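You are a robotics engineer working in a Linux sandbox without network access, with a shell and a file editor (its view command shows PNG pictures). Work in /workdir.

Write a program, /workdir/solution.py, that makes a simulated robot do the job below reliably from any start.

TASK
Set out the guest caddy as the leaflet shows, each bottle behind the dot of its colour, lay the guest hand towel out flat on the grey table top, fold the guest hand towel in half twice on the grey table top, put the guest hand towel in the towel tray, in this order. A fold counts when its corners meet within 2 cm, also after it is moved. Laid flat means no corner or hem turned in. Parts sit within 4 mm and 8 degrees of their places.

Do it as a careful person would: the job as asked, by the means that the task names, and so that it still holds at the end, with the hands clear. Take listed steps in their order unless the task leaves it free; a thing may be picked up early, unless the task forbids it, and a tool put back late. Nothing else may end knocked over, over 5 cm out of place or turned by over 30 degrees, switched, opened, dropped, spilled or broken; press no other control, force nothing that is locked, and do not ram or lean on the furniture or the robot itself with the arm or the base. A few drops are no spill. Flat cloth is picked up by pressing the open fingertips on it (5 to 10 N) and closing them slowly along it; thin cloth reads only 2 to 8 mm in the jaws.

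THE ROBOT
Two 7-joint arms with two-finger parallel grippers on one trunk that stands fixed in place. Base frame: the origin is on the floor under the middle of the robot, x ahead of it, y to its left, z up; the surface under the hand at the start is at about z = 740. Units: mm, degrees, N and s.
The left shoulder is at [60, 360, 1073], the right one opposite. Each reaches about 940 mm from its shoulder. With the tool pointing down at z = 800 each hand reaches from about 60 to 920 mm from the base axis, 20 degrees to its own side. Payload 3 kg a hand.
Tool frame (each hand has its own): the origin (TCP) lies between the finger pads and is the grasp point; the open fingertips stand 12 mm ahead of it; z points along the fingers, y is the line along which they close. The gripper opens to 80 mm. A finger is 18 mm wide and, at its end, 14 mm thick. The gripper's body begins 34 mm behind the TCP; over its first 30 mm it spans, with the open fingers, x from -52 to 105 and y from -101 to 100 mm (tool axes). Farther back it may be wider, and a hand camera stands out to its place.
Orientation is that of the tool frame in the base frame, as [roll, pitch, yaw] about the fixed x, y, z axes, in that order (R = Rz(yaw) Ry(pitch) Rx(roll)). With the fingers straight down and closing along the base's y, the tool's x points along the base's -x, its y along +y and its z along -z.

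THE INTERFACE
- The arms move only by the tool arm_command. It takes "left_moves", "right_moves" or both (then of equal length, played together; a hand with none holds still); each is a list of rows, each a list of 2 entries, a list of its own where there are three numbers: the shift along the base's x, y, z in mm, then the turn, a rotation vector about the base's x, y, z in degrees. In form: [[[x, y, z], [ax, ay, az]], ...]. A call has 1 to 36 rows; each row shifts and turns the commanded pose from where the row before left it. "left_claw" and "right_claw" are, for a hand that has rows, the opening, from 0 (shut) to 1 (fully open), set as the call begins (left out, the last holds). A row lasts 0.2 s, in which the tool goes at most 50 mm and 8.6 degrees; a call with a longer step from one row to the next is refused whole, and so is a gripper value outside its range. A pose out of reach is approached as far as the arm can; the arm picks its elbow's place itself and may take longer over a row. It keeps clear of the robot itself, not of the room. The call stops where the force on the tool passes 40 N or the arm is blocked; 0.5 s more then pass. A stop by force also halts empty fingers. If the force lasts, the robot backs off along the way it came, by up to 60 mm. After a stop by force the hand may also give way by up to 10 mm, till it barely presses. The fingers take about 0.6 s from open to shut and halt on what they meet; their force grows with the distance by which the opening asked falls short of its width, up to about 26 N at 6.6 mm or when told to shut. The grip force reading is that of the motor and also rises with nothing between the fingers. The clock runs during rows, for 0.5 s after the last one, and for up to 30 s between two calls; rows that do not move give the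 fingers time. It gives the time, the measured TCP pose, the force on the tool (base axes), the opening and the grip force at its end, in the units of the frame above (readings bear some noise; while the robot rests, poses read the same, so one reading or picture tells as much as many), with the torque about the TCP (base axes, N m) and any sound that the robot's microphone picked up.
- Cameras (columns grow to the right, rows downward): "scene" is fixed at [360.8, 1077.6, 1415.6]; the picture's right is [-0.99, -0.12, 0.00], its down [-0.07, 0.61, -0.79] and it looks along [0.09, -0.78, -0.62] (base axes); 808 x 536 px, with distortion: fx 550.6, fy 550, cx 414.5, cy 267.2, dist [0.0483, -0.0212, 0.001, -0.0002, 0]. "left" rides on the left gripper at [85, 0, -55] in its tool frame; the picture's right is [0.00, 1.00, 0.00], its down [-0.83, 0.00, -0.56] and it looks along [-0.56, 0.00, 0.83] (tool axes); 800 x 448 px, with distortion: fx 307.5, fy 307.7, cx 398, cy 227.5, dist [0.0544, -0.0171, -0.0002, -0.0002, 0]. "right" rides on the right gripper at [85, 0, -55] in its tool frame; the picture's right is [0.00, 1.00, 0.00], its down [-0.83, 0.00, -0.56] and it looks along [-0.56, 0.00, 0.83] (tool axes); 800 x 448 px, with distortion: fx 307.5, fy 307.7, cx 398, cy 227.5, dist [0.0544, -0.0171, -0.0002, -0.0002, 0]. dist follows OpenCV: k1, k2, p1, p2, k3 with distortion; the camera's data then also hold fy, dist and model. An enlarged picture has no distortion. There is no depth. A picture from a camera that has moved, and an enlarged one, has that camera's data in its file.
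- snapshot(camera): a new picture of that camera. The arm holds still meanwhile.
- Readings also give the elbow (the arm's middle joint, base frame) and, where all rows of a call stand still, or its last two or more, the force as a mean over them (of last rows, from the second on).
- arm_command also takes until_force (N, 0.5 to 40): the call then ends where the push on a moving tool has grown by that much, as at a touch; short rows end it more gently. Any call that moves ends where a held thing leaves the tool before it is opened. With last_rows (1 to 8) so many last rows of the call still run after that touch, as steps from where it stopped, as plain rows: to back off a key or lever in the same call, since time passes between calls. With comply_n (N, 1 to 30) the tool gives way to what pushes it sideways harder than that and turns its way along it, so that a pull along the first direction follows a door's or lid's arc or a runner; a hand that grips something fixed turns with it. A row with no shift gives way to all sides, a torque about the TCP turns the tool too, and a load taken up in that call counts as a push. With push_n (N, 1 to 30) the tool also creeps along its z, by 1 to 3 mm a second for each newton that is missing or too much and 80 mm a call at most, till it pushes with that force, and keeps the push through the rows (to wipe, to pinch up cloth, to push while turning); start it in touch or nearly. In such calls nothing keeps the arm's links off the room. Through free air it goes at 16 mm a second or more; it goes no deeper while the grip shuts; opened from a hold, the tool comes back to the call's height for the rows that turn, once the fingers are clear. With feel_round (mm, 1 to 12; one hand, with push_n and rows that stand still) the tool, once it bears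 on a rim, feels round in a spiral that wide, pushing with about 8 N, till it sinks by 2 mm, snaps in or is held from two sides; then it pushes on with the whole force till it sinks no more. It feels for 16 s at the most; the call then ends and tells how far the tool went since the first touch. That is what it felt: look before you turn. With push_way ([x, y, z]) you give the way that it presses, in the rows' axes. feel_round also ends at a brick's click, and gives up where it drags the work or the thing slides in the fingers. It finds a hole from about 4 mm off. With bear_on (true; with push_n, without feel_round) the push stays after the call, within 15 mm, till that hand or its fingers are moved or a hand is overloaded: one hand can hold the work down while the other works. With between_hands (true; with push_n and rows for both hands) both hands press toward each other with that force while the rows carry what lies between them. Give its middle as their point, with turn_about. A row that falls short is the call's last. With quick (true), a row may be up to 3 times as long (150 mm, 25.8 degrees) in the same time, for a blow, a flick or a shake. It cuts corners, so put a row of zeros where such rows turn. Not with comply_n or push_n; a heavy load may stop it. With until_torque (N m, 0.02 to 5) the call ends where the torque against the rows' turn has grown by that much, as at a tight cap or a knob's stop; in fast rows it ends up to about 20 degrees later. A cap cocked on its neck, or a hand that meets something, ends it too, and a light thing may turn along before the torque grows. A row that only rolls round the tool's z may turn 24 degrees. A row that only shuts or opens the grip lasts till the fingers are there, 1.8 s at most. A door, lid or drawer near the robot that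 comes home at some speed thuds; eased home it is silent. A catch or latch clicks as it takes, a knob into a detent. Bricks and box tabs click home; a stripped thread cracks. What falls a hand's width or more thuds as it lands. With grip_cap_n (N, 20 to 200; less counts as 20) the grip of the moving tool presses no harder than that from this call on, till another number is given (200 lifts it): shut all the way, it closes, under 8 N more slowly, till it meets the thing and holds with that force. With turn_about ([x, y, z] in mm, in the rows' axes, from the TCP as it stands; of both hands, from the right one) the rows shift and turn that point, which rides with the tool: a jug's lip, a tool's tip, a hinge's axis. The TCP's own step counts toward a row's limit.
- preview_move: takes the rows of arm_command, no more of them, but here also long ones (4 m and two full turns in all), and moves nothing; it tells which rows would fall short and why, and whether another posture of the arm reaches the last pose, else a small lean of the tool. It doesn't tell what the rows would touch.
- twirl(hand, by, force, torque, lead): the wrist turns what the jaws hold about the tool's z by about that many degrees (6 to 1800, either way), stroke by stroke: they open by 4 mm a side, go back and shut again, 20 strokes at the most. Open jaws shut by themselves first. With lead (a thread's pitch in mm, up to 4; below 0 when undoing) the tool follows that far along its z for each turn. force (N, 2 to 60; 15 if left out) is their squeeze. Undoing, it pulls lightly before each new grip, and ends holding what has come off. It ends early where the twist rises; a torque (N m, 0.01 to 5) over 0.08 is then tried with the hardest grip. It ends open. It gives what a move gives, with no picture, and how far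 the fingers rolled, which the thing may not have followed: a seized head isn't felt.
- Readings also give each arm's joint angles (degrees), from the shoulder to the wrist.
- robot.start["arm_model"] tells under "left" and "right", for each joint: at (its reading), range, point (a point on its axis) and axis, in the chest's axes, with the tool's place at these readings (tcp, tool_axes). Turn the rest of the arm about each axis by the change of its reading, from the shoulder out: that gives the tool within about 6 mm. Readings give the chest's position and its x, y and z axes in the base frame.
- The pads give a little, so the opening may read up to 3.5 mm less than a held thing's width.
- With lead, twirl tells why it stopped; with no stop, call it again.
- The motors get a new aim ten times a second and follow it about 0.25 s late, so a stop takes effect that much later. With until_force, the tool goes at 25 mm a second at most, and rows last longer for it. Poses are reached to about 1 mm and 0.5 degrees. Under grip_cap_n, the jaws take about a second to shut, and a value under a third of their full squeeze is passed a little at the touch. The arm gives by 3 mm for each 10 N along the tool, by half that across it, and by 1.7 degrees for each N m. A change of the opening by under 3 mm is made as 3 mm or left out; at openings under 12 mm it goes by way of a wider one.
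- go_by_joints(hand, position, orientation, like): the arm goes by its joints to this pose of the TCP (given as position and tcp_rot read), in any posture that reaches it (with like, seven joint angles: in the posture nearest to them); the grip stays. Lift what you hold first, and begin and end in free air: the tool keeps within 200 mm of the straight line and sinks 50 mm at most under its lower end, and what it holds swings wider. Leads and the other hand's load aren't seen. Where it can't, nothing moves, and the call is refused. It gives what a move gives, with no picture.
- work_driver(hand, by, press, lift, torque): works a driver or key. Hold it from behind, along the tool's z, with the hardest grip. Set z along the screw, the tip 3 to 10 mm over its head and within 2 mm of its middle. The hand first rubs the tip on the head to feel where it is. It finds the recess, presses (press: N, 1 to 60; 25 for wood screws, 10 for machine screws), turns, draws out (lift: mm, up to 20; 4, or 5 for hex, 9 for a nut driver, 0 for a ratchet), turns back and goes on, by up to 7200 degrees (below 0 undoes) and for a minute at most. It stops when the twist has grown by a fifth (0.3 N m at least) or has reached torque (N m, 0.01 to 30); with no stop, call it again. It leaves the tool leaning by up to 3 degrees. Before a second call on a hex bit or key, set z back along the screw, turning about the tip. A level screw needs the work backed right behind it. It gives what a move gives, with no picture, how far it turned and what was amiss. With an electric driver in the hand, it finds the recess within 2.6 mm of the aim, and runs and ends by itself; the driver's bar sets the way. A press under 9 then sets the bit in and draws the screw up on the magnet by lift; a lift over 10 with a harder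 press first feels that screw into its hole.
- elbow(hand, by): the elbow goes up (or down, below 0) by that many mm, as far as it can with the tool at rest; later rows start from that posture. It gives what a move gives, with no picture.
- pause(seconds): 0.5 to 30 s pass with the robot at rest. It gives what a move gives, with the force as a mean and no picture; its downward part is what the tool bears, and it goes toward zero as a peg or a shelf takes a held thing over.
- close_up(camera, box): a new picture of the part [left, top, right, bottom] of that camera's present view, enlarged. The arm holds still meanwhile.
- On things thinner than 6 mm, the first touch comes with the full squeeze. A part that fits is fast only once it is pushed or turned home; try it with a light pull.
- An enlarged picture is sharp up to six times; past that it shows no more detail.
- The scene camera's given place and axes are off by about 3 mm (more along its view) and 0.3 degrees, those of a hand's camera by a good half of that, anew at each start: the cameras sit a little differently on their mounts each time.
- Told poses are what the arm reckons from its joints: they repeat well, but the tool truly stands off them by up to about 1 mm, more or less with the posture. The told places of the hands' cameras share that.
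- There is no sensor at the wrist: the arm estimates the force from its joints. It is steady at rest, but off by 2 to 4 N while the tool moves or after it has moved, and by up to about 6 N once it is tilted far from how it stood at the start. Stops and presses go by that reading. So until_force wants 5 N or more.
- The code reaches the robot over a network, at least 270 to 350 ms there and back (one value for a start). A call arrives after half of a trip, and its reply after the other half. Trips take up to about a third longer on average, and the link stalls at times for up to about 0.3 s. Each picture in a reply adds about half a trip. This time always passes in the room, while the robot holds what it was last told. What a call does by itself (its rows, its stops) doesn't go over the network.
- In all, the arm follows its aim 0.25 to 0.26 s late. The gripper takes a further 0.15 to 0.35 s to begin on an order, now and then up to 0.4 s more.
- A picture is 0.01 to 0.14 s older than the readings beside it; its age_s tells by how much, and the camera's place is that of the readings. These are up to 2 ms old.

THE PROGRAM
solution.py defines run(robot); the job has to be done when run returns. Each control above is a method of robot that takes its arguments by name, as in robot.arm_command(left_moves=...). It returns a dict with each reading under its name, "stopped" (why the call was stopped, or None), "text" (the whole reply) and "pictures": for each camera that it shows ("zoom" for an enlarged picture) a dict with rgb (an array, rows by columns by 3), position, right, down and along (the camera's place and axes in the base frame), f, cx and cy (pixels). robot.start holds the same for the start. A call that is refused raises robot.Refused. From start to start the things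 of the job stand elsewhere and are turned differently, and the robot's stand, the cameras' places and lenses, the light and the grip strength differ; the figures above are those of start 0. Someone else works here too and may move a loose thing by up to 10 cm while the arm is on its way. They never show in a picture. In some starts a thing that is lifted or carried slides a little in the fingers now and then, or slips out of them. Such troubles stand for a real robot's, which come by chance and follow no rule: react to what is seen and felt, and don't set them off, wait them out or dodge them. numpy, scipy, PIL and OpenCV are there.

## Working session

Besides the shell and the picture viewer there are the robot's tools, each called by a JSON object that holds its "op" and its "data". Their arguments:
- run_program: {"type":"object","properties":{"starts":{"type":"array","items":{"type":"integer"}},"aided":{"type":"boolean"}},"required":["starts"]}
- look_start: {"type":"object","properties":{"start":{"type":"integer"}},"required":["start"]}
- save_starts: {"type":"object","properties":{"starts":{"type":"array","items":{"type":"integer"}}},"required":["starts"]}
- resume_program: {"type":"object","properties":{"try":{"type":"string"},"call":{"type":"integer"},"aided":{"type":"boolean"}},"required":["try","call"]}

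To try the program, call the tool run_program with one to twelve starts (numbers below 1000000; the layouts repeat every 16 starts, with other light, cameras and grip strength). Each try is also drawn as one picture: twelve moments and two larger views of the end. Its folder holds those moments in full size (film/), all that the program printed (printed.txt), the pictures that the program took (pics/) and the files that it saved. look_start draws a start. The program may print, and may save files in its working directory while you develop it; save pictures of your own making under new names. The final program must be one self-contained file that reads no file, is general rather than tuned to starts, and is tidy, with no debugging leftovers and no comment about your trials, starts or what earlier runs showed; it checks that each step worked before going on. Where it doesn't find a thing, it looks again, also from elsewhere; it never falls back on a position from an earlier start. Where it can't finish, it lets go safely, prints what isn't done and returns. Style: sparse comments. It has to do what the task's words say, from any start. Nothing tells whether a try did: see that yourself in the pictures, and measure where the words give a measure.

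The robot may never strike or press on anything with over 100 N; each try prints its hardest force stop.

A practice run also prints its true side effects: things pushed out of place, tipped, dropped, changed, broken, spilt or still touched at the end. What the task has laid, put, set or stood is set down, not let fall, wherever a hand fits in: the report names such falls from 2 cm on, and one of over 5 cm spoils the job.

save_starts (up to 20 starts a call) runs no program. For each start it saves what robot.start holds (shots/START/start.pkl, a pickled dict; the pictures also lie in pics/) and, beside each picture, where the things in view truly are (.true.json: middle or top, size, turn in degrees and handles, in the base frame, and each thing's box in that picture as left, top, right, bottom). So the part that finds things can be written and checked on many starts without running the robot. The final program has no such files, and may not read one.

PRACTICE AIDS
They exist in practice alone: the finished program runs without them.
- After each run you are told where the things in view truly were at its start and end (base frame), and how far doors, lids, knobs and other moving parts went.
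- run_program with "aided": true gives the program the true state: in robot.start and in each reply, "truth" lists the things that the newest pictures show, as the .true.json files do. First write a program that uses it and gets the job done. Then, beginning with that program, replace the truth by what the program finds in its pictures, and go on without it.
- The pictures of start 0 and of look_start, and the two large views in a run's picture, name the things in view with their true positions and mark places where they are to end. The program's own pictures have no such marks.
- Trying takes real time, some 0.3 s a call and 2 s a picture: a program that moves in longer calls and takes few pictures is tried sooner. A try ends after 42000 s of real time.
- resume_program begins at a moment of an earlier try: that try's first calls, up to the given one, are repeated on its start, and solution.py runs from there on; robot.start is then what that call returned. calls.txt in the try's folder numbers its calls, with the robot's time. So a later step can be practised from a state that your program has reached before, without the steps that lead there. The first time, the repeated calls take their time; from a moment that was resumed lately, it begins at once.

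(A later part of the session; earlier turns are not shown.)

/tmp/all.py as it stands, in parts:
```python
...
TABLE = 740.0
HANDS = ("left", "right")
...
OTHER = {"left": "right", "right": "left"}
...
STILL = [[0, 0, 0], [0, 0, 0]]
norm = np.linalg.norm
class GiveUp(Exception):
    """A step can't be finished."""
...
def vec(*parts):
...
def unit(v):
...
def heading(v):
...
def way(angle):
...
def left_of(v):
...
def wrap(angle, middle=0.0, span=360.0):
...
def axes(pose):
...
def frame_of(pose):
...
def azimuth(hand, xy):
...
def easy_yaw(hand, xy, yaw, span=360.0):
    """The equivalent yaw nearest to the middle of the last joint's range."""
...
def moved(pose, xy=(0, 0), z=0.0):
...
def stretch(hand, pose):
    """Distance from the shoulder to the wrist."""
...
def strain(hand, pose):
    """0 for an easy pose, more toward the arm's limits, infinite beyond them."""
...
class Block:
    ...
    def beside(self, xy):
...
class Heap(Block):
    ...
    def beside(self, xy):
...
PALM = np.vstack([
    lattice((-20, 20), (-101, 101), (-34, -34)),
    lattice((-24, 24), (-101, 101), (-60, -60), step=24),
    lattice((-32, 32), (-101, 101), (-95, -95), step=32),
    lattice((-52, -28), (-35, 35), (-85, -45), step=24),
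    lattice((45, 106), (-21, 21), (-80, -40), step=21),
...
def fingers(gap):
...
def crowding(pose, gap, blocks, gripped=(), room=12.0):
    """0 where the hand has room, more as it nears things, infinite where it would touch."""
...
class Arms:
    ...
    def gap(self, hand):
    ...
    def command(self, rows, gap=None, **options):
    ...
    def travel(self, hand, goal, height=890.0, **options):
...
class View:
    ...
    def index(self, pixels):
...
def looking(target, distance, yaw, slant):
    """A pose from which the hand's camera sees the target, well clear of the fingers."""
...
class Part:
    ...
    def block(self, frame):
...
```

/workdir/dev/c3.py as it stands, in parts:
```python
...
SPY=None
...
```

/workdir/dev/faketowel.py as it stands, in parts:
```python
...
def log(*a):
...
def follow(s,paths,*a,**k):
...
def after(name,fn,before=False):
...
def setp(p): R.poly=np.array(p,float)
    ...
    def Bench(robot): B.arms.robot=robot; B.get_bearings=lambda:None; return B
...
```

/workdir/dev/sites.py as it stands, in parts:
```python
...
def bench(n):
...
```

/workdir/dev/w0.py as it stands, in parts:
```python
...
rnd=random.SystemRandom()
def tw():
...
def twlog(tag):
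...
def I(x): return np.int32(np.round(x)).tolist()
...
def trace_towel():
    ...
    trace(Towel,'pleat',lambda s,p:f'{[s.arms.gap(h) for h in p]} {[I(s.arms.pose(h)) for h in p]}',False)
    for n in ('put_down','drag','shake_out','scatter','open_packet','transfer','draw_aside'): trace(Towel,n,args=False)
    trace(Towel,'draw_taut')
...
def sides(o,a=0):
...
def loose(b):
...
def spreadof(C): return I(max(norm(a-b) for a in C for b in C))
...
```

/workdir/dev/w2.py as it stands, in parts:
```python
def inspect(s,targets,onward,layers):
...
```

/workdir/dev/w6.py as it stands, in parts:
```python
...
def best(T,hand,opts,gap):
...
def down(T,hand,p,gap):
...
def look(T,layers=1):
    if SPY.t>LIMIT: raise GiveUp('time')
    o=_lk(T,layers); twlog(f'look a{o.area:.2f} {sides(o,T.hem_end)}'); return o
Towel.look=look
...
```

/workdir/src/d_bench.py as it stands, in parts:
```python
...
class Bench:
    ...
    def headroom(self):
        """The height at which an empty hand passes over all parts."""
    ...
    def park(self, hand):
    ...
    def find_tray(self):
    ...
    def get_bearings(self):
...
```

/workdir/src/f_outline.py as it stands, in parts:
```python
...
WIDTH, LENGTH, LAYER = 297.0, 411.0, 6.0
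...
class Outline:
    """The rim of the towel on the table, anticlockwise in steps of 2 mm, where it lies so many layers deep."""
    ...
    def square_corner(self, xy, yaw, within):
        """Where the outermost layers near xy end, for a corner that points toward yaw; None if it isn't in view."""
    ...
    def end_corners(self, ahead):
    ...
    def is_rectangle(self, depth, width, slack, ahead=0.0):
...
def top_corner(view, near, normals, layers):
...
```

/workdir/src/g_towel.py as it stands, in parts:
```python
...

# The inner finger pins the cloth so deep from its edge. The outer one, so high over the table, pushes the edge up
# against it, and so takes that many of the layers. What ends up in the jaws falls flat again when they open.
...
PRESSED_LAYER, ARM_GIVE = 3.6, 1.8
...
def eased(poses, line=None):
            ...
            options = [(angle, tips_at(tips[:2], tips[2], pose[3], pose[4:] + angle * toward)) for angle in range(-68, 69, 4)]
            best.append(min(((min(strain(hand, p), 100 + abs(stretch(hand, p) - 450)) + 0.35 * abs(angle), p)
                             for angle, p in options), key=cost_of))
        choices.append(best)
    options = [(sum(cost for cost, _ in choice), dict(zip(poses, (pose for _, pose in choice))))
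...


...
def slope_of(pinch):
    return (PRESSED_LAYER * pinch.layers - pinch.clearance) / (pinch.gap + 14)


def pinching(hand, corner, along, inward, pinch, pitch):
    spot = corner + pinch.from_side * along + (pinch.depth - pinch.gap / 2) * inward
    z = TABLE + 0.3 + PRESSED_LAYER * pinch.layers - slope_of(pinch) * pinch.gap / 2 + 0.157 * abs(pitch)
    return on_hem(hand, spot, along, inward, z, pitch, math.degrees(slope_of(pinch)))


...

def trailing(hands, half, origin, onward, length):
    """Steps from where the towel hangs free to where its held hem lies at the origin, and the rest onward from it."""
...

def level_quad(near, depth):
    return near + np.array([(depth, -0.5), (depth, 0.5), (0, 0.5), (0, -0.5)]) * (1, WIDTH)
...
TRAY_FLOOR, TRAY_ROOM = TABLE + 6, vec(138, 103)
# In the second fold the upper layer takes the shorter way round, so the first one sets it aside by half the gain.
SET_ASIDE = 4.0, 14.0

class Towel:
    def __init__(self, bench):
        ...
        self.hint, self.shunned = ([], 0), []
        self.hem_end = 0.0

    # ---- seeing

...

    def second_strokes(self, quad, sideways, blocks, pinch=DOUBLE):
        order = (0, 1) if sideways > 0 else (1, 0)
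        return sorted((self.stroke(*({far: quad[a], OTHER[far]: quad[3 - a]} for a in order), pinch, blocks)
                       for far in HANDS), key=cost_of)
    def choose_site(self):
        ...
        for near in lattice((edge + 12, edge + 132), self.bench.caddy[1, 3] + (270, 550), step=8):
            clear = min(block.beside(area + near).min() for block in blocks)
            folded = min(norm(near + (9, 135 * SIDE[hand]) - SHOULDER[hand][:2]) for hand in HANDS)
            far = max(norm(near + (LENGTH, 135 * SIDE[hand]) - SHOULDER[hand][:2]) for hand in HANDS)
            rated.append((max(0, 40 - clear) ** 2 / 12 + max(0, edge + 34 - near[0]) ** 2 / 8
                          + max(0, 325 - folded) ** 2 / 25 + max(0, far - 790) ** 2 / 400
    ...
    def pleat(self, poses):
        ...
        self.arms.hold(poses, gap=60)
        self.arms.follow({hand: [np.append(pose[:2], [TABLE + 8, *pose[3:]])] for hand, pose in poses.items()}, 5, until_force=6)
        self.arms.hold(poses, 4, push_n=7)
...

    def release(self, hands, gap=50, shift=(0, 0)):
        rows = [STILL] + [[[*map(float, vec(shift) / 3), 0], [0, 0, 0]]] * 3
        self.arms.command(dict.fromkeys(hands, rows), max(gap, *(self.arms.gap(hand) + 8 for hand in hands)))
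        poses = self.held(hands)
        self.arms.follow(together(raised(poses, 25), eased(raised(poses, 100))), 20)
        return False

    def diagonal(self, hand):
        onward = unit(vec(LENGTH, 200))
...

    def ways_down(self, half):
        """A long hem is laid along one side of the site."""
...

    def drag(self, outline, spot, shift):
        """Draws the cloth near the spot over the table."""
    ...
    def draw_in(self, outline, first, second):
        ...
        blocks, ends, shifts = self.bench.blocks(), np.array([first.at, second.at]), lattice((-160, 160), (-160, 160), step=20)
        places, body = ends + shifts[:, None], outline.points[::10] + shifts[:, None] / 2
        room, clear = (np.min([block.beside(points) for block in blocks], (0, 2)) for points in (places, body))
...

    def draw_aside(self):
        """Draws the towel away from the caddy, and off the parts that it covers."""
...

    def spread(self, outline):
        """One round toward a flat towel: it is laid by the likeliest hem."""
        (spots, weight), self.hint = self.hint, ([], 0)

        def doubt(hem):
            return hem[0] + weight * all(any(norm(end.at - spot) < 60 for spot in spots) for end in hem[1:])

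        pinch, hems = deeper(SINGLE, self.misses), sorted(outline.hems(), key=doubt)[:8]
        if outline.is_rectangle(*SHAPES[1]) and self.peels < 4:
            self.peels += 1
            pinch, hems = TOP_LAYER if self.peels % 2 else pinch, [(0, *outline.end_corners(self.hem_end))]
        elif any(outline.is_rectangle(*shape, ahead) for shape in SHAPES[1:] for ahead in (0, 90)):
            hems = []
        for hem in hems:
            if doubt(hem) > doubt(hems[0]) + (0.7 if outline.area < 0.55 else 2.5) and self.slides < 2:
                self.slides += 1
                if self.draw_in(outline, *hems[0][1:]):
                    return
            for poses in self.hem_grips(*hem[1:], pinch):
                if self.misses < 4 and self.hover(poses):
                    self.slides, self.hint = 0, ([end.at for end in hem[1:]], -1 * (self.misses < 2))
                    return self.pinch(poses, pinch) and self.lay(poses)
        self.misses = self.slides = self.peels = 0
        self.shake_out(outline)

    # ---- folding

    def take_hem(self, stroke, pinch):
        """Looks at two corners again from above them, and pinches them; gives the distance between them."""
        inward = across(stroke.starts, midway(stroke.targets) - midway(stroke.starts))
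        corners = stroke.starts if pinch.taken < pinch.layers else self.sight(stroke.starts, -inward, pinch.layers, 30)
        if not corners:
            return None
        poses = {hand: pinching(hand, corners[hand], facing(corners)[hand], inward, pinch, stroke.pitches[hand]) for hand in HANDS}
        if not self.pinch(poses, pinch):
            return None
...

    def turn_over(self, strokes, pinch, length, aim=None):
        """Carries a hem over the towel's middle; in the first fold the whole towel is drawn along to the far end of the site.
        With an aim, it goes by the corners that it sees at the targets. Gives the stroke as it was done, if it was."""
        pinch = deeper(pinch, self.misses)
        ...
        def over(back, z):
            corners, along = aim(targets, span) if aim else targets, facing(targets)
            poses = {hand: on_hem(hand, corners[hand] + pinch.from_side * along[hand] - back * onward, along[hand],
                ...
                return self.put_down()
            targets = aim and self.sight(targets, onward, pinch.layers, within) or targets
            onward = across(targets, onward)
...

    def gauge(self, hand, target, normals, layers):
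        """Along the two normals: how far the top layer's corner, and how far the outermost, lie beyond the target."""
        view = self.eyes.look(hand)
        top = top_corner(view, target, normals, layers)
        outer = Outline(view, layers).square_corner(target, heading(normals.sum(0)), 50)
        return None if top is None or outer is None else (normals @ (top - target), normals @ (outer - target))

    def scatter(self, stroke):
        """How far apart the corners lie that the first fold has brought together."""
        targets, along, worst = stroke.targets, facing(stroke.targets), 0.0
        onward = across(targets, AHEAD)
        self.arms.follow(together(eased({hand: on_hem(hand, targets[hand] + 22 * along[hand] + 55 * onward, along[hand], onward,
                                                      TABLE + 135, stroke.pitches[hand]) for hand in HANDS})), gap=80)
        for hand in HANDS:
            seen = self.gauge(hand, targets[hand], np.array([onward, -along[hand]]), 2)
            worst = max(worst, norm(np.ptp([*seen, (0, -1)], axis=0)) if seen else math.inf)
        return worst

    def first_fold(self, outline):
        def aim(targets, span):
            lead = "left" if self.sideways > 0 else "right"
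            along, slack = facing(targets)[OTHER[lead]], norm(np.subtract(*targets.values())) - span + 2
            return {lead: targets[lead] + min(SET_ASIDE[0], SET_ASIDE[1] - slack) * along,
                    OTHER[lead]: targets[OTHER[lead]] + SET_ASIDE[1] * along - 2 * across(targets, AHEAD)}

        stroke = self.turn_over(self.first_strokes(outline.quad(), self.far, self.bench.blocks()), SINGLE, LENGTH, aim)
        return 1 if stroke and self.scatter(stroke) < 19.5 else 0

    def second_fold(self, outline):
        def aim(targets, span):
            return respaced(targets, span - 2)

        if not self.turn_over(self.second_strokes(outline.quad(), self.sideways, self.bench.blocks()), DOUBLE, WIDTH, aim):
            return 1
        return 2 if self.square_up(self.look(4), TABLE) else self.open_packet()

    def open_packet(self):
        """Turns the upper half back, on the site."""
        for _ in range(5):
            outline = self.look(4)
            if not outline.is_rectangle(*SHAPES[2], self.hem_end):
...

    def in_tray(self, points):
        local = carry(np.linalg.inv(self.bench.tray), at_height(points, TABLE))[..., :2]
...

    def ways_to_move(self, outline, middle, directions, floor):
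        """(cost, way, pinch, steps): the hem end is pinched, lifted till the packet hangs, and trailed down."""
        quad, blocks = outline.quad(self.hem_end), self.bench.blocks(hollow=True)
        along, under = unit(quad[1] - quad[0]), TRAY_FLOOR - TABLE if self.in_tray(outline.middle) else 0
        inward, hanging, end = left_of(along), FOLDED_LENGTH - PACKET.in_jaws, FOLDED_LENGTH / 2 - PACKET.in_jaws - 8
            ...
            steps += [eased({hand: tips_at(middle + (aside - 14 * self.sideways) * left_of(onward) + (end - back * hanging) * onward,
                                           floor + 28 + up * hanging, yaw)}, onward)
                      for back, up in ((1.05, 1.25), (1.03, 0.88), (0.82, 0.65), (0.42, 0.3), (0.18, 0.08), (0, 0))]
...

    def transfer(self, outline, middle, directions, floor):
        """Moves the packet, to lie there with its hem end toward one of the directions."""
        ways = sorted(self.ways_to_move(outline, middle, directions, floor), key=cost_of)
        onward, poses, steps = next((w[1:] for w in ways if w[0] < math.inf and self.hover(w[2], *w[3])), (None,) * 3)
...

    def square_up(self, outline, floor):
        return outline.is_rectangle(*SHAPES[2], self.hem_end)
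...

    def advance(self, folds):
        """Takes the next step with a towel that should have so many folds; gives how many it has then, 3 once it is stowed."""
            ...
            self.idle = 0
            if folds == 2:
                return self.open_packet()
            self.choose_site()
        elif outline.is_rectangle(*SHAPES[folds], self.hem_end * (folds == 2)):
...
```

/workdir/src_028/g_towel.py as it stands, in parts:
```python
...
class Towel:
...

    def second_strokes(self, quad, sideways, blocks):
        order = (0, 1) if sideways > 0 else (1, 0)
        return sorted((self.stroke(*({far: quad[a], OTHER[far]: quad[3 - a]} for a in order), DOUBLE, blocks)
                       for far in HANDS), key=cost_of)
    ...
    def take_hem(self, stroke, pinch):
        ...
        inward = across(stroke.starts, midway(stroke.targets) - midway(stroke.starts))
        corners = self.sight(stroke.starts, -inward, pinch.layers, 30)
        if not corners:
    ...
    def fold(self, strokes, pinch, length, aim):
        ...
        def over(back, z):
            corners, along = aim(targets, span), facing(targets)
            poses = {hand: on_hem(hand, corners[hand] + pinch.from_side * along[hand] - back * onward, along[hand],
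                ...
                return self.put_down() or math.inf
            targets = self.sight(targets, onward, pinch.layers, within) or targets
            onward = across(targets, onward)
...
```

```bash
cd /workdir; cp -r src src_029; python - <<'E'
import re
p='src/g_towel.py'; s=open(p).read()
def rep(a,b,n=1):
    global s
    assert s.count(a)==n,(a,s.count(a)); s=s.replace(a,b)
def cut(a,b,new):
    global s
    i=s.index(a); j=s.index(b,i); s=s[:i]+new+s[j:]
cut('# The inner finger pins','AHEAD = ','''# The inner finger pins the cloth so deep from its edge. The outer one pushes the edge up against it, and by its height
# over the table takes that many of the layers. What ends up in the jaws falls flat again when they open.
Pinch = namedtuple("Pinch", "layers taken depth gap inner outer from_side in_jaws")
SINGLE = Pinch(1, 1, 34, 41, 3.6, 1.0, 18, 35)
DOUBLE = Pinch(2, 2, 56, 62, 7.2, 0.3, 15, 49)
PACKET = Pinch(4, 4, 66, 73, 14.4, -0.5, 0, 49)
TOP_LAYER = Pinch(2, 1, 48, 55, 9.0, 8.7, 28, 40)
TOP_CORNER = Pinch(4, 1, 44, 50, 17.9, 17.5, 20, 40)
ARM_GIVE = 1.8
''')
rep('''            best.append(min(((min(strain(hand, p), 100 + abs(stretch(hand, p) - 450)) + 0.35 * abs(angle), p)
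                             for angle, p in options), key=cost_of))''','''            best.append(min(((min(strain(hand, p), 100 + abs(stretch(hand, p) - 450)) + 0.35 * abs(angle)
                              + 20 * max(0, TABLE + 12 - p[2] - (PALM @ axes(p)[2]).min()), p)
                             for angle, p in options), key=cost_of))''')
rep('return (PRESSED_LAYER * pinch.layers - pinch.clearance) / (pinch.gap + 14)','return (pinch.inner - pinch.outer) / (pinch.gap + 14)')
rep('z = TABLE + 0.3 + PRESSED_LAYER * pinch.layers - slope_of','z = TABLE + 0.3 + pinch.inner - slope_of')
cut('def trailing(','def level_quad','''def trailing(hands, half, origin, onward, length, spare=0):
    """Steps from where the towel hangs free to where its held hem lies at the origin, and the rest onward from it.
    The free end lands nearer by the spare length, which piles up under the hands."""
    path = np.array([(length + 44, length + 14)] * 5 + [(length + 4, length - 16), (0.815 * length, 0.85 * length),
                                                         (0.45 * length, 0.44 * length), (60, 48), (SINGLE.in_jaws, 10)])
    if spare:
        path = np.maximum(path - (spare, 0), (75, 45))
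    return [abreast(hands, half, origin + far * onward, z, onward) for far, z in path]


def clear_of(blocks, poses):
    """The same poses, raised as far as the hands need."""
    return next((higher for higher in (raised(poses, z) for z in range(0, 160, 12))
                 if all(crowding(pose, 30, blocks) < math.inf for pose in higher.values())), raised(poses, 160))


''')
rep('''# In the second fold the upper layer takes the shorter way round, so the first one sets it aside by half the gain.
SET_ASIDE = 4.0, 14.0''','''# In the second fold the upper layer takes the shorter way round, so the first one sets it aside by half the gain.
GAIN, SET_ASIDE, MEET = 21.0, 10.0, 20.0''')
rep('''        self.hem_end = 0.0

''','''        self.hem_end, self.apart = 0.0, math.inf

''')
rep('''            clear = min(block.beside(area + near).min() for block in blocks)
''','''            clear = np.array([block.beside(area + near).min() for block in blocks])
''')
rep('rated.append((max(0, 40 - clear) ** 2 / 12 +','rated.append((np.sum((40 - clear).clip(0) ** 2) / 16 +')
rep('def second_strokes(self, quad, sideways, blocks, pinch=DOUBLE):','def second_strokes(self, quad, sideways, blocks):')
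rep('for a in order), pinch, blocks)','for a in order), DOUBLE, blocks)')
rep('''        self.arms.follow({hand: [np.append(pose[:2], [TABLE + 8, *pose[3:]])] for hand, pose in poses.items()}, 5, until_force=6)''',
'''        low = {hand: moved(pose, z=TABLE + 2.5 - carry(frame_of(pose), fingers(60))[:, 2].min()) for hand, pose in poses.items()}
        self.arms.follow(together(low), 5, until_force=6)''')
cut('    def release(','    def diagonal','''    def release(self, hands, gap=50, shift=(0, 0)):
        rows = [STILL] * 3 + [[[*map(float, vec(shift) / 3), 0], [0, 0, 0]]] * (3 if any(shift) else 1)
        self.arms.command(dict.fromkeys(hands, rows), max(gap, *(self.arms.gap(hand) + 8 for hand in hands)))
        poses = self.held(hands)
        self.arms.follow(together(raised(poses, 25), eased(raised(poses, 100))), 20)
        return False

''')
cut('    def ways_down','    def drag(','''    def lay(self, poses, sure):
        """Lifts the pinched towel till it hangs, and trails it down onto the site. Unless the hands surely
        hold a short hem, the free end is laid where they can take it next."""
        lifted = eased(raised(poses, 50))
        half = np.clip(norm(np.subtract(*map(tips_of, poses.values()))) / 2 - 8, 110, 122)
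        if not self.carry(lifted, *swing(lifted, abreast(HANDS, half, self.near + (150, 0), 280)), step=35):
            return self.put_down()
        half, spare = self.draw_taut(half), 0 if sure else 180
        if half > 148:
            steps, spare = trailing(HANDS, min(half, 170), self.near + (20, 25), AHEAD, WIDTH + 25), 0
        else:
            steps = trailing(HANDS, half, self.near, AHEAD, LENGTH, spare)
            self.hint = [self.near + (LENGTH - 30 - spare, WIDTH / 2 * side) for side in (1, -1)], -2
        steps = [clear_of(self.bench.blocks(), step) for step in steps]
        if not (self.carry(*swing(self.held(HANDS), steps[0]), step=35) and self.carry(*steps[1:])):
            return self.put_down()
        self.where, self.hem_end = self.near + ((LENGTH - spare) / 2, 0), 180.0
        return self.release(HANDS, 32, -36 * AHEAD)

    def shake_out(self, outline):
        """Lets the towel hang from one hand, and trails it down."""
        poses = self.take_corner(outline) if outline.is_rectangle(*SHAPES[2], self.hem_end) else None
        if not poses:
            poses = self.plain_grip(outline, outline.points[np.argmax(outline.points @ (1, self.sideways))])
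            if not poses:
                raise GiveUp("the towel is out of reach")
            if not self.pleat(poses):
                return
        (hand, pose), = self.held(poses).items()
        lifted, steps = [eased({hand: moved(pose, z=z)}) for z in (60, 300)], self.diagonal(hand)
        if not (self.carry(*lifted, *swing(lifted[1], steps[0]), step=35) and self.carry(*steps[1:])):
            return self.put_down()
        self.where = self.near + (180, 0)
        self.release(poses)

''')
cut('        places, body = ends','    def draw_aside','''        places, body = ends + shifts[:, None], outline.points[::10] + 0.7 * shifts[:, None]
        room, clear = (np.min([block.beside(points) for block in blocks], (0, 2)) for points in (places, body))
        outside = places - places.clip((max(self.bench.edge + 50, 385), -270), (700, 270))
        cost = (norm(shifts, axis=1) + 3 * norm(outside, axis=2).sum(1) + 4 * (70 - room).clip(0) + 4 * (10 - clear).clip(0)
                + 8 * (self.bench.edge + 15 - body[..., 0].min(1)).clip(0))
        shift = shifts[np.argmin(cost + 1000 * (norm(shifts, axis=1) < 35))]
        self.hint = ends + shift, -2.5
        return self.drag(outline, ends.mean(0) + 65 * left_of(unit(second.at - first.at)), shift + 30 * unit(shift))

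''')
cut('    def spread(','    # ---- folding','''    def spread(self, outline):
        """One round toward a flat towel: it is laid by the likeliest hem."""
        (spots, weight), self.hint = self.hint, ([], 0)

        def doubt(hem):
            return hem[0] + weight * all(any(norm(end.at - spot) < 75 for spot in spots) for end in hem[1:])

        pinch, hems = deeper(SINGLE, self.misses), sorted(outline.hems(), key=doubt)[:8]
        if outline.is_rectangle(*SHAPES[1]) and self.peels < 4:
            self.peels += 1
            pinch, hems = pinch if self.peels == 3 else TOP_LAYER, [(0, *outline.end_corners(self.hem_end))]
        elif any(outline.is_rectangle(*shape, ahead) for shape in SHAPES[1:] for ahead in (0, 90)):
            hems = []
        if self.misses > 3 or self.misses and outline.points[:, 0].min() < self.bench.edge:
            hems = []
        for hem in hems:
            ends, second_best = hem[1:], doubt(hem) > doubt(hems[0]) + 0.7
            if second_best and outline.area < 0.7 and self.slides < 2:
                self.slides += 1
                if self.draw_in(outline, *hems[0][1:]):
                    return
            poses = next(filter(self.hover, self.hem_grips(*ends, pinch)), None)
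            if poses:
                self.slides, self.hint = 0, ([end.at for end in ends], 2 * self.misses - 1)
                if not self.pinch(poses, pinch):
                    return
                doubled = max(map(self.arms.gap, HANDS)) > 5.25 + 0.7 * (pinch is TOP_LAYER)
                if doubled and pinch is TOP_LAYER:
                    return self.release(HANDS, pinch.gap)
                self.hint, self.peels = ([], 0), self.peels * doubled
                return self.lay(poses, not (doubled or second_best) and max(end.angle for end in ends) < 150)
        self.misses = self.slides = self.peels = 0
        self.shake_out(outline)

''')
rep("corners = stroke.starts if pinch.taken < pinch.layers else self.sight(","corners = self.sight(")
rep('def turn_over(self, strokes, pinch, length, aim=None):','def turn_over(self, strokes, pinch, length, aim):')
rep("With an aim, it goes by the corners that it sees at the targets.","It aims by the corners that it sees at the targets.")
rep("corners, along = aim(targets, span) if aim else targets, facing(targets)","corners, along = aim(targets, span), facing(targets)")
rep("targets = aim and self.sight(","targets = self.sight(")
cut('    def gauge(','    def in_tray','''    def gauge(self, hand, target, normals, layers):
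        """Along the two normals: how far the top layer's corner, and how far the outermost, lie beyond the target."""
        view = self.eyes.look(hand)
        top = top_corner(view, target, normals, layers)
        outer = Outline(view, layers).square_corner(target, heading(normals.sum(0)), 50)
        return None if top is None or outer is None else (normals @ (top - target), normals @ (outer - target))

    def good_enough(self, apart):
        """The more often the towel has been begun again, the less is asked of it."""
        good = apart < MEET + 1.5 * max(0, self.redone - 3)
        self.redone += not good
        return good

    def scatter(self, stroke, lead):
        """How far apart the corners lie that the first fold has brought together, or will lie after the second."""
        targets, along, seen = stroke.targets, facing(stroke.targets), {}
        onward = across(targets, AHEAD)
        self.arms.follow(together(eased({hand: on_hem(hand, targets[hand] + 22 * along[hand] + 55 * onward, along[hand], onward,
                                                      TABLE + 135, stroke.pitches[hand]) for hand in HANDS})), gap=80)
        for hand in HANDS:
            seen[hand] = self.gauge(hand, targets[hand], np.array([onward, -along[hand]]), 2)
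            if not seen[hand]:
                return math.inf
        staying, turning = seen[lead][0] + (1.5, 2), seen[OTHER[lead]][0] + (3, 0)
        return max(norm(staying), norm(turning) - 2, math.hypot(turning[0] + 3, GAIN - staying[1]))

    def first_fold(self, outline):
        lead = "left" if self.sideways > 0 else "right"

        def aim(targets, span):
            along, onward = facing(targets)[OTHER[lead]], across(targets, AHEAD)
            slack = max(3, norm(np.subtract(*targets.values())) - span)
            # A thin grip holds less of the hem.
            ahead = {hand: np.interp(self.arms.gap(hand), (3.1, 4.3), (7, 0)) for hand in HANDS}
            return {lead: targets[lead] + (SET_ASIDE - max(0, slack - 7) / 2) * along + (ahead[lead] - 1) * onward,
                    OTHER[lead]: targets[OTHER[lead]] + (SET_ASIDE + min(slack, 3.5 + slack / 2)) * along
                    + (ahead[OTHER[lead]] - 6) * onward}

        stroke = self.turn_over(self.first_strokes(outline.quad(), self.far, self.bench.blocks()), SINGLE, LENGTH, aim)
        return 1 if stroke and self.good_enough(self.scatter(stroke, lead)) else 0

    def second_fold(self, outline):
        def aim(targets, span):
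            return respaced(targets, span - 2)

        if not self.turn_over(self.second_strokes(outline.quad(), self.sideways, self.bench.blocks()), DOUBLE, WIDTH, aim):
            return 1
        return 2 if self.square_up(self.look(4)) else 0

    # ---- the packet

''')
cut('    def square_up','    def advance','''    def inspect(self, outline):
        """Where the packet's top corner lies, the way from there to the outermost, and the normals of its two open sides."""
        quad = outline.quad(self.hem_end)
        corner, onward = quad[int(self.sideways > 0)], unit(quad[0] - quad[3] + quad[1] - quad[2])
        normals = np.array([onward, self.sideways * left_of(onward)])
        rated = []
        for hand, yaw, slant in itertools.product(HANDS, range(0, 360, 30), (0, 12, 24)):
            pose = looking(vec(corner - 5 * normals.sum(0), TABLE + 20), 210, easy_yaw(hand, corner, yaw), slant)
            rated.append((strain(hand, pose) + slant + 0.1 * abs(wrap(yaw - azimuth(hand, corner))), hand, pose))
        _, hand, pose = min(rated, key=cost_of)
        self.bench.park(OTHER[hand])
        self.arms.travel(hand, pose, self.bench.headroom(), gap=80)
        seen = self.gauge(hand, corner, normals, 4)
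        return seen and (corner + seen[0] @ normals, (seen[1] - seen[0]) @ normals, normals)

    def take_corner(self, outline, seen=None):
        """Pinches the packet's top corner alone; gives the hand and its pose if it holds."""
        seen = seen or self.inspect(outline)
        if not seen:
            return None
        corner, _, (onward, outward) = seen
        blocks, under, rated = self.bench.blocks(hollow=True), self.floor(corner) - TABLE, []
        for hand, sense, pitch in itertools.product(HANDS, (1, -1), range(-24, 25, 8)):
            pose = pinching(hand, corner + (sense - 1) * TOP_CORNER.from_side * onward, -sense * onward, -outward, TOP_CORNER, pitch)
            pose = moved(pose, z=under)
            rated.append((strain(hand, pose) + 0.4 * abs(pitch) + crowding(moved(pose, z=2), TOP_CORNER.gap, blocks, room=5), {hand: pose}))
        poses = next((poses for cost, poses in sorted(rated, key=cost_of)[:5] if cost < math.inf and self.hover(poses)), None)
        return poses if poses and self.pinch(poses, TOP_CORNER) else None

    def square_up(self, outline):
        """True if the four corners meet, if need be after a tug at the top one."""
        for tugs in range(3):
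            seen = outline.is_rectangle(*SHAPES[2], self.hem_end) and self.inspect(outline)
            self.apart = norm(seen[1]) - 1 if seen else math.inf
            if self.apart < MEET - 2 + tugs or self.apart > 2 * MEET or tugs == 2:
                break
            poses = self.take_corner(outline, seen)
            if poses:
                held, shift = self.held(poses), TUG * seen[1]
                self.carry(*[{hand: moved(pose, share * shift, z) for hand, pose in held.items()}
                             for share, z in ((0, 8), (1, 8), (1, 4))], step=4)
                self.release(poses, TOP_CORNER.gap + 6)
            outline = self.look(4)
        return self.good_enough(self.apart)

    def stow(self, outline):
        self.bench.find_tray()
        tray = self.bench.tray[:2]
        if not self.transfer(self.look(4), tray[:, 3], [tray[:, 0], -tray[:, 0]]):
            return 2
        outline = self.look(4)
        if not self.in_tray(outline.points):
            return 2
        return 3 if self.square_up(outline) else 0

''')
rep('GAIN, SET_ASIDE, MEET = 21.0, 10.0, 20.0','GAIN, SET_ASIDE, MEET, TUG = 21.0, 10.0, 20.0, 0.8')
rep('''            if folds == 2:
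                return self.open_packet()
            self.choose_site()''','''            self.choose_site()''')
rep('''    def ways_to_move(self, outline, middle, directions, floor):''','''    def floor(self, xy):
        return TRAY_FLOOR if self.in_tray(xy) else TABLE

    def ways_to_move(self, outline, middle, directions):''')
rep("along, under = unit(quad[1] - quad[0]), TRAY_FLOOR - TABLE if self.in_tray(outline.middle) else 0","along, under = unit(quad[1] - quad[0]), self.floor(outline.middle) - TABLE")
rep("floor + 28 + up * hanging","TRAY_FLOOR + 28 + up * hanging")
rep("def transfer(self, outline, middle, directions, floor):","def transfer(self, outline, middle, directions):")
rep("self.ways_to_move(outline, middle, directions, floor)","self.ways_to_move(outline, middle, directions)")
open(p,'w').write(s)
E
cat dev/w6t.py; cat dev/mk.sh; sed -n 1,25p dev/c3.py | cut -c1-200
```

```text
_tr=Towel.transfer
def transfer(T,o,m,d,f):
    r=_tr(T,o,m,d,f); X=way(T.hem_end); R.poly=m-T.sideways*20*left_of(X)+np.array([(103,-76),(103,76),(-103,76),(-103,-76)])@np.array([X,left_of(X)]); return r
Towel.transfer=transfer
def tw(): 
    return at_height(R.poly[1]+np.array([(0,0),(1,5),(3,16),(0,-2)]),750) if len(R.poly)==4 and cv2.contourArea(np.float32(R.poly))<4e4 else at_height(np.resize(R.poly,(4,2)),743)
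Towel.scatter=lambda s,st:5
Bench.find_tray=lambda s:0
@guarded
def run(robot):
    trace_towel(); b=Bench(robot); T=Towel(b); T.draw_aside()
    try: T.put_away()
    except GiveUp as e: log('GIVEUP',e)
#!/bin/bash
cd /workdir; fs=""; for f in "$@"; do fs="$fs dev/$f.py"; done; cat src/*.py dev/dbg.py dev/c3.py $fs > solution.py; python -m py_compile solution.py && wc -l solution.py
NAMES={'green bottle':'guest shampoo bottle','yellow bottle':'guest conditioner bottle','pink bottle':'guest lotion bottle','beaker':'guest beaker','toothbrush':'guest toothbrush','soap dish':'guest s
SPY=None
def short(a):
    if isinstance(a,Part): return a.name
    if isinstance(a,Plan): return f'Plan({a.cost:.0f} {a.hand} {a.pick.round()} {a.place.round()})'
    if isinstance(a,np.ndarray) and a.shape==(4,4): return f'F{a[:3,3]}{Rotation.from_matrix(a[:3,:3]).as_euler("xyz",degrees=True)}'
    if isinstance(a,(View,Shape)): return '.'
    if isinstance(a,(list,tuple)): return '['+' '.join(map(short,a[:4]))+']'
    if isinstance(a,(float,np.floating)): return f'{a:.2f}'
    return str(a)
def tr(n):
    t=SPY.truth.get(NAMES.get(n,n)); return t and f"T{t['centre'][:2]} z{t['foot_top_z'][0]} tilt{t['tilt']} yaw{t['yaw']}"+('' if NAMES.get(n,n) in SPY.seen else '?')
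LAST=[]
_fit=fit
def fit(*a,**k):
    r=_fit(*a,**k); LAST.append(round(r[1],2)); return r
def trace(cls,name,extra=lambda s,*a:'',args=True):
    f=getattr(cls,name)
    def g(s,*a,**k):
        n=len(LAST); t0=time.process_time(); r=f(s,*a,**k); dt=time.process_time()-t0
        log(SPY.n,SPY.t,name,*(short(x) for x in a if args or isinstance(x,Part)),'->',short(r),LAST[n:][:5] or '',extra(s,*a),f'cpu{dt:.0f}' if dt>2 else ''); return r
    setattr(cls,name,g)
def err(s,p,*a):
    t=SPY.truth.get(NAMES[p.name]); return 'None '+str(tr(p.name)) if p.frame is None or not t else f'err{p.middle()-t["centre"]}'
def trace_caddy():
```

```bash
cd /workdir; cat > dev/w7.py <<'E'
def state(T):
    C=tw()[T.order]; X=way(T.hem_end); N=np.array([X,T.sideways*left_of(X)])
    return [I([*(N@(c-C[0])[:2]),c[2]-740]) for c in C[1:]],spreadof(C[:,:2])
_in=Towel.inspect
def inspect(T,o):
    r=_in(T,o)
    if hasattr(T,'order'): log(SPY.n,SPY.t,'INSP','tray' if T.in_tray(o.middle) else 'table',r and I(r[2]@r[1]),*state(T),sides(o,T.hem_end),'tug',TUG)
    return r
Towel.inspect=inspect
_sq=Towel.square_up
def square_up(T,o):
    global TUG
    TUG=rnd.choice([.7,1.1]); r=_sq(T,o); log(SPY.n,SPY.t,'TRAY' if T.in_tray(o.middle) else 'ERR2',r,round(T.apart,1) if T.apart<99 else None,*state(T),'redone',T.redone); return r
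Towel.square_up=square_up
_ff=Towel.first_fold
def first_fold(T,o):
    C=tw(); i=np.argsort(C[:,0]); B,A=(sorted(j,key=lambda k:-C[k,1]*T.sideways) for j in(i[:2],i[2:])); T.order=[A[0],B[0],B[1],A[1]]
    r=_ff(T,o); C=tw()[T.order]; f=vec(1,T.sideways,1)
    log(SPY.n,SPY.t,'ERR1',r,I((C[1]-C[0])*f),I((C[2]-C[3])*f)); return r
Towel.first_fold=first_fold
_lk=Towel.look
def look(T,layers=1):
    if SPY.t>LIMIT: raise GiveUp('time')
    o=_lk(T,layers); twlog(f'look a{o.area:.2f} {sides(o,T.hem_end)}'); return o
Towel.look=look
_lay=Towel.lay
def lay(T,p,sure): log('   lay sure' if sure else '   lay short'); return _lay(T,p,sure)
Towel.lay=lay
LIMIT=600
_run=run
@guarded
def run(robot):
    trace_towel()
    b=Bench(robot); b.get_bearings(); loose(b); T=Towel(b)
    try:
        while 1: T.put_away(); log(SPY.n,SPY.t,'DONE'); T.redone=0; T.shunned=[]
    except GiveUp as e: log('GIVEUP',e)
E
sed -i "s/'scatter','open_packet','transfer'/'scatter','transfer'/" dev/w0.py
cat > dev/w7t.py <<'E'
_tr=Towel.transfer
def transfer(T,o,m,d):
    r=_tr(T,o,m,d); X=way(T.hem_end); R.poly=m+np.array([(103,-76),(103,76),(-103,76),(-103,-76)])@np.array([X,left_of(X)]); return r
Towel.transfer=transfer
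Towel.scatter=lambda s,st,l:5
K=[0]
def gauge(s,*a):
    K[0]+=1; return vec(-2,-22+8*(K[0]%2==0)),vec(1,1)
Towel.gauge=gauge
Bench.find_tray=lambda s:0
after('shake_out',lambda s,*a:setp(level_quad(s.near+(20,0),330)))
LIMIT=560
E
cd dev; python faketowel.py w0.py,w7.py,w7t.py 1 -v 2>&1 | cut -c1-150 | grep -v "hems\|sight" | head -50
```

```text
Traceback (most recent call last):
  File "/workdir/dev/faketowel.py", line 8, in <module>
    for e in exp.split(','): exec(compile(open('/workdir/dev/'+e).read(),e,'exec'))
                             ~~~~^^^^^^^^^^^^^^^^^^^^^^^^^^^^^^^^^^^^^^^^^^^^^^^^^^
  File "w7t.py", line 11, in <module>
    after('shake_out',lambda s,*a:setp(level_quad(s.near+(20,0),330)))
    ^^^^^
NameError: name 'after' is not defined. Did you mean: 'aiter'?
```

```bash
cd /workdir/dev; sed -i "/^after(/d" w7t.py; cat >> w7t.py <<'E'
_so=Towel.shake_out
def shake_out(s,o): _so(s,o); R.poly=level_quad(s.near+(20,0),330)
Towel.shake_out=shake_out
E
python faketowel.py w0.py,w7.py,w7t.py 1 -v 2>&1 | cut -c1-130 | grep -v "hems\|sight\|look a" | head -40; python faketowel.py w0.py,w7.py,w7t.py 0 4 12 14 2>&1 | cut -c1-150 | head -30
```

```text
< truncated: earlier output is in /tmp/bash_jobs.1000/4f6c220778c7/stdout >
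0.4] 636 33
116 0.0 pinch -> True  L4/1 d44 gap[11] [([22.4, 22.1], 0)] pitch[0] at[[778, 385]] 
BAD ['square_up', 'square_up', 'carry'] left [773.8 362.2 781.2 -10.2  -0.1  -0.4] 632 35
122  gauge l 4 ([-2, -14], [1, 1]) truth low..top [[10, 4, 3]]
122 0.0 INSP tray [3, 15] [[-206, 0, 3], [-206, -152, 3], [0, -152, 3]] 256 [197, 146, 197, 147] tug 1.1
122 0.0 TRAY True 14.3 [[-206, 0, 3], [-206, -152, 3], [0, -152, 3]] 256 redone 0
122 0.0 DONE
122 0.0 choose_site -> None  [424.  14.] [624.  14.] 1 edge 388 cpu3
125  gauge l 4 ([-2, -22], [1, 1]) truth low..top [[-2, -1, 3]]
125 0.0 INSP tray [3, 23] [[-206, 0, 3], [-206, -152, 3], [0, -152, 3]] 256 [208, 155, 208, 154] tug 1.1
BAD ['shake_out', 'take_corner', 'pinch'] left [788.4 388.3 786.2 -10.2   7.8  -1.8] 621 33
134 0.0 pinch -> True  L4/1 d44 gap[11] [([23.7, 23.3], 0)] pitch[8] at[[788, 388]] 
138 0.0 shake_out -> None   
150 0.0 pinch -> True  L1/1 d34 gap[11, 11] [([2.2, 0.0], 0), ([2.2, 0.0], 0)] pitch[0, 0] at[[458, 142], [458, -114]] 
   lay short
152 0.0 draw_taut 120.31 -> 188.00   
170 0.0 pinch -> True  L1/1 d34 gap[11, 11] [([2.2, 0.0], 0), ([2.2, 0.0], 0)] pitch[0, 0] at[[437, 142], [437, -114]] 
179 0.0 scatter -> 5   
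179 0.0 ERR1 1 [-207, 0, 0] [-207, 0, 0]
194 0.0 pinch -> True  L2/2 d56 gap[11, 11] [([9.6, 3.7], 0), ([6.9, 0.8], 0)] pitch[24, 6] at[[426, -111], [610, -110]] 
layout 0
BAD ['spread', 'spread', 'pinch'] left [329.7 312.  798.5 -66.9  -2.2  12.1] 214 -12
BAD ['spread', 'spread', 'pinch'] left [329.7 312.  789.4 -66.9  -2.2  12.1] 217 -12
BAD ['transfer', 'transfer', 'carry'] left [542.3 597.1 786.  -82.    0.    0. ] 456 -63
BAD ['square_up', 'take_corner', 'pinch'] left [568.7 629.8 785.    3.9   0.   -0.4] 495 21
BAD ['square_up', 'square_up', 'carry'] left [570.3 606.4 781.2   3.9   0.   -0.4] 487 23
BAD ['shake_out', 'take_corner', 'pinch'] left [576.  634.2 785.    4.    0.   -0.4] 503 21
BAD ['transfer', 'transfer', 'carry'] left [542.3 597.1 786.  -82.    0.    0. ] 456 -63
BAD ['square_up', 'take_corner', 'pinch'] left [568.7 629.8 785.    3.9   0.   -0.4] 495 21
BAD ['square_up', 'square_up', 'carry'] left [570.3 606.4 781.2   3.9   0.   -0.4] 487 23
BAD ['shake_out', 'take_corner', 'pinch'] left [576.  634.2 785.    4.    0.   -0.4] 503 21
BAD ['transfer', 'transfer', 'carry'] left [542.3 597.1 786.  -82.    0.    0. ] 456 -63
BAD ['square_up', 'take_corner', 'pinch'] left [568.7 629.8 785.    3.9   0.   -0.4] 495 21
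BAD ['square_up', 'square_up', 'carry'] left [570.3 606.4 781.2   3.9   0.   -0.4] 487 23
BAD ['shake_out', 'take_corner', 'pinch'] left [576.  634.2 785.    4.    0.   -0.4] 503 21
BAD ['transfer', 'transfer', 'carry'] left [542.3 597.1 786.  -82.    0.    0. ] 456 -63
BAD ['square_up', 'take_corner', 'pinch'] left [568.7 629.8 785.    3.9   0.   -0.4] 495 21
BAD ['square_up', 'square_up', 'carry'] left [570.3 606.4 781.2   3.9   0.   -0.4] 487 23
BAD ['shake_out', 'take_corner', 'pinch'] left [576.  634.2 785.    4.    0.   -0.4] 503 21
BAD ['transfer', 'transfer', 'carry'] left [542.3 597.1 786.  -82.    0.    0. ] 456 -63
BAD ['square_up', 'take_corner', 'pinch'] left [568.7 629.8 785.    3.9   0.   -0.4] 495 21
BAD ['square_up', 'square_up', 'carry'] left [570.3 606.4 781.2   3.9   0.   -0.4] 487 23
BAD ['shake_out', 'take_corner', 'pinch'] left [576.  634.2 785.    4.    0.   -0.4] 503 21
BAD ['transfer', 'transfer', 'carry'] left [542.3 597.1 786.  -82.    0.    0. ] 456 -63
BAD ['square_up', 'take_corner', 'pinch'] left [568.7 629.8 785.    3.9   0.   -0.4] 495 21
BAD ['square_up', 'square_up', 'carry'] left [570.3 606.4 781.2   3.9   0.   -0.4] 487 23
BAD ['shake_out', 'take_corner', 'pinch'] left [576.  634.2 785.    4.    0.   -0.4] 503 21
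BAD ['transfer', 'transfer', 'carry'] left [542.3 597.1 786.  -82.    0.    0. ] 456 -63
BAD ['square_up', 'take_corner', 'pinch'] left [568.7 629.8 785.    3.9   0.   -0.4] 495 21
BAD ['square_up', 'square_up', 'carry'] left [570.3 606.4 781.2   3.9   0.   -0.4] 487 23
Still running in the background as job /tmp/bash_jobs.1000/4f6c220778c7 (pid 17565).
```

```bash
kill -- -$(cat /tmp/bash_jobs.1000/4f6c220778c7/pid); cd /workdir; dev/mk.sh w0 w7
```

```text
2315 solution.py
```

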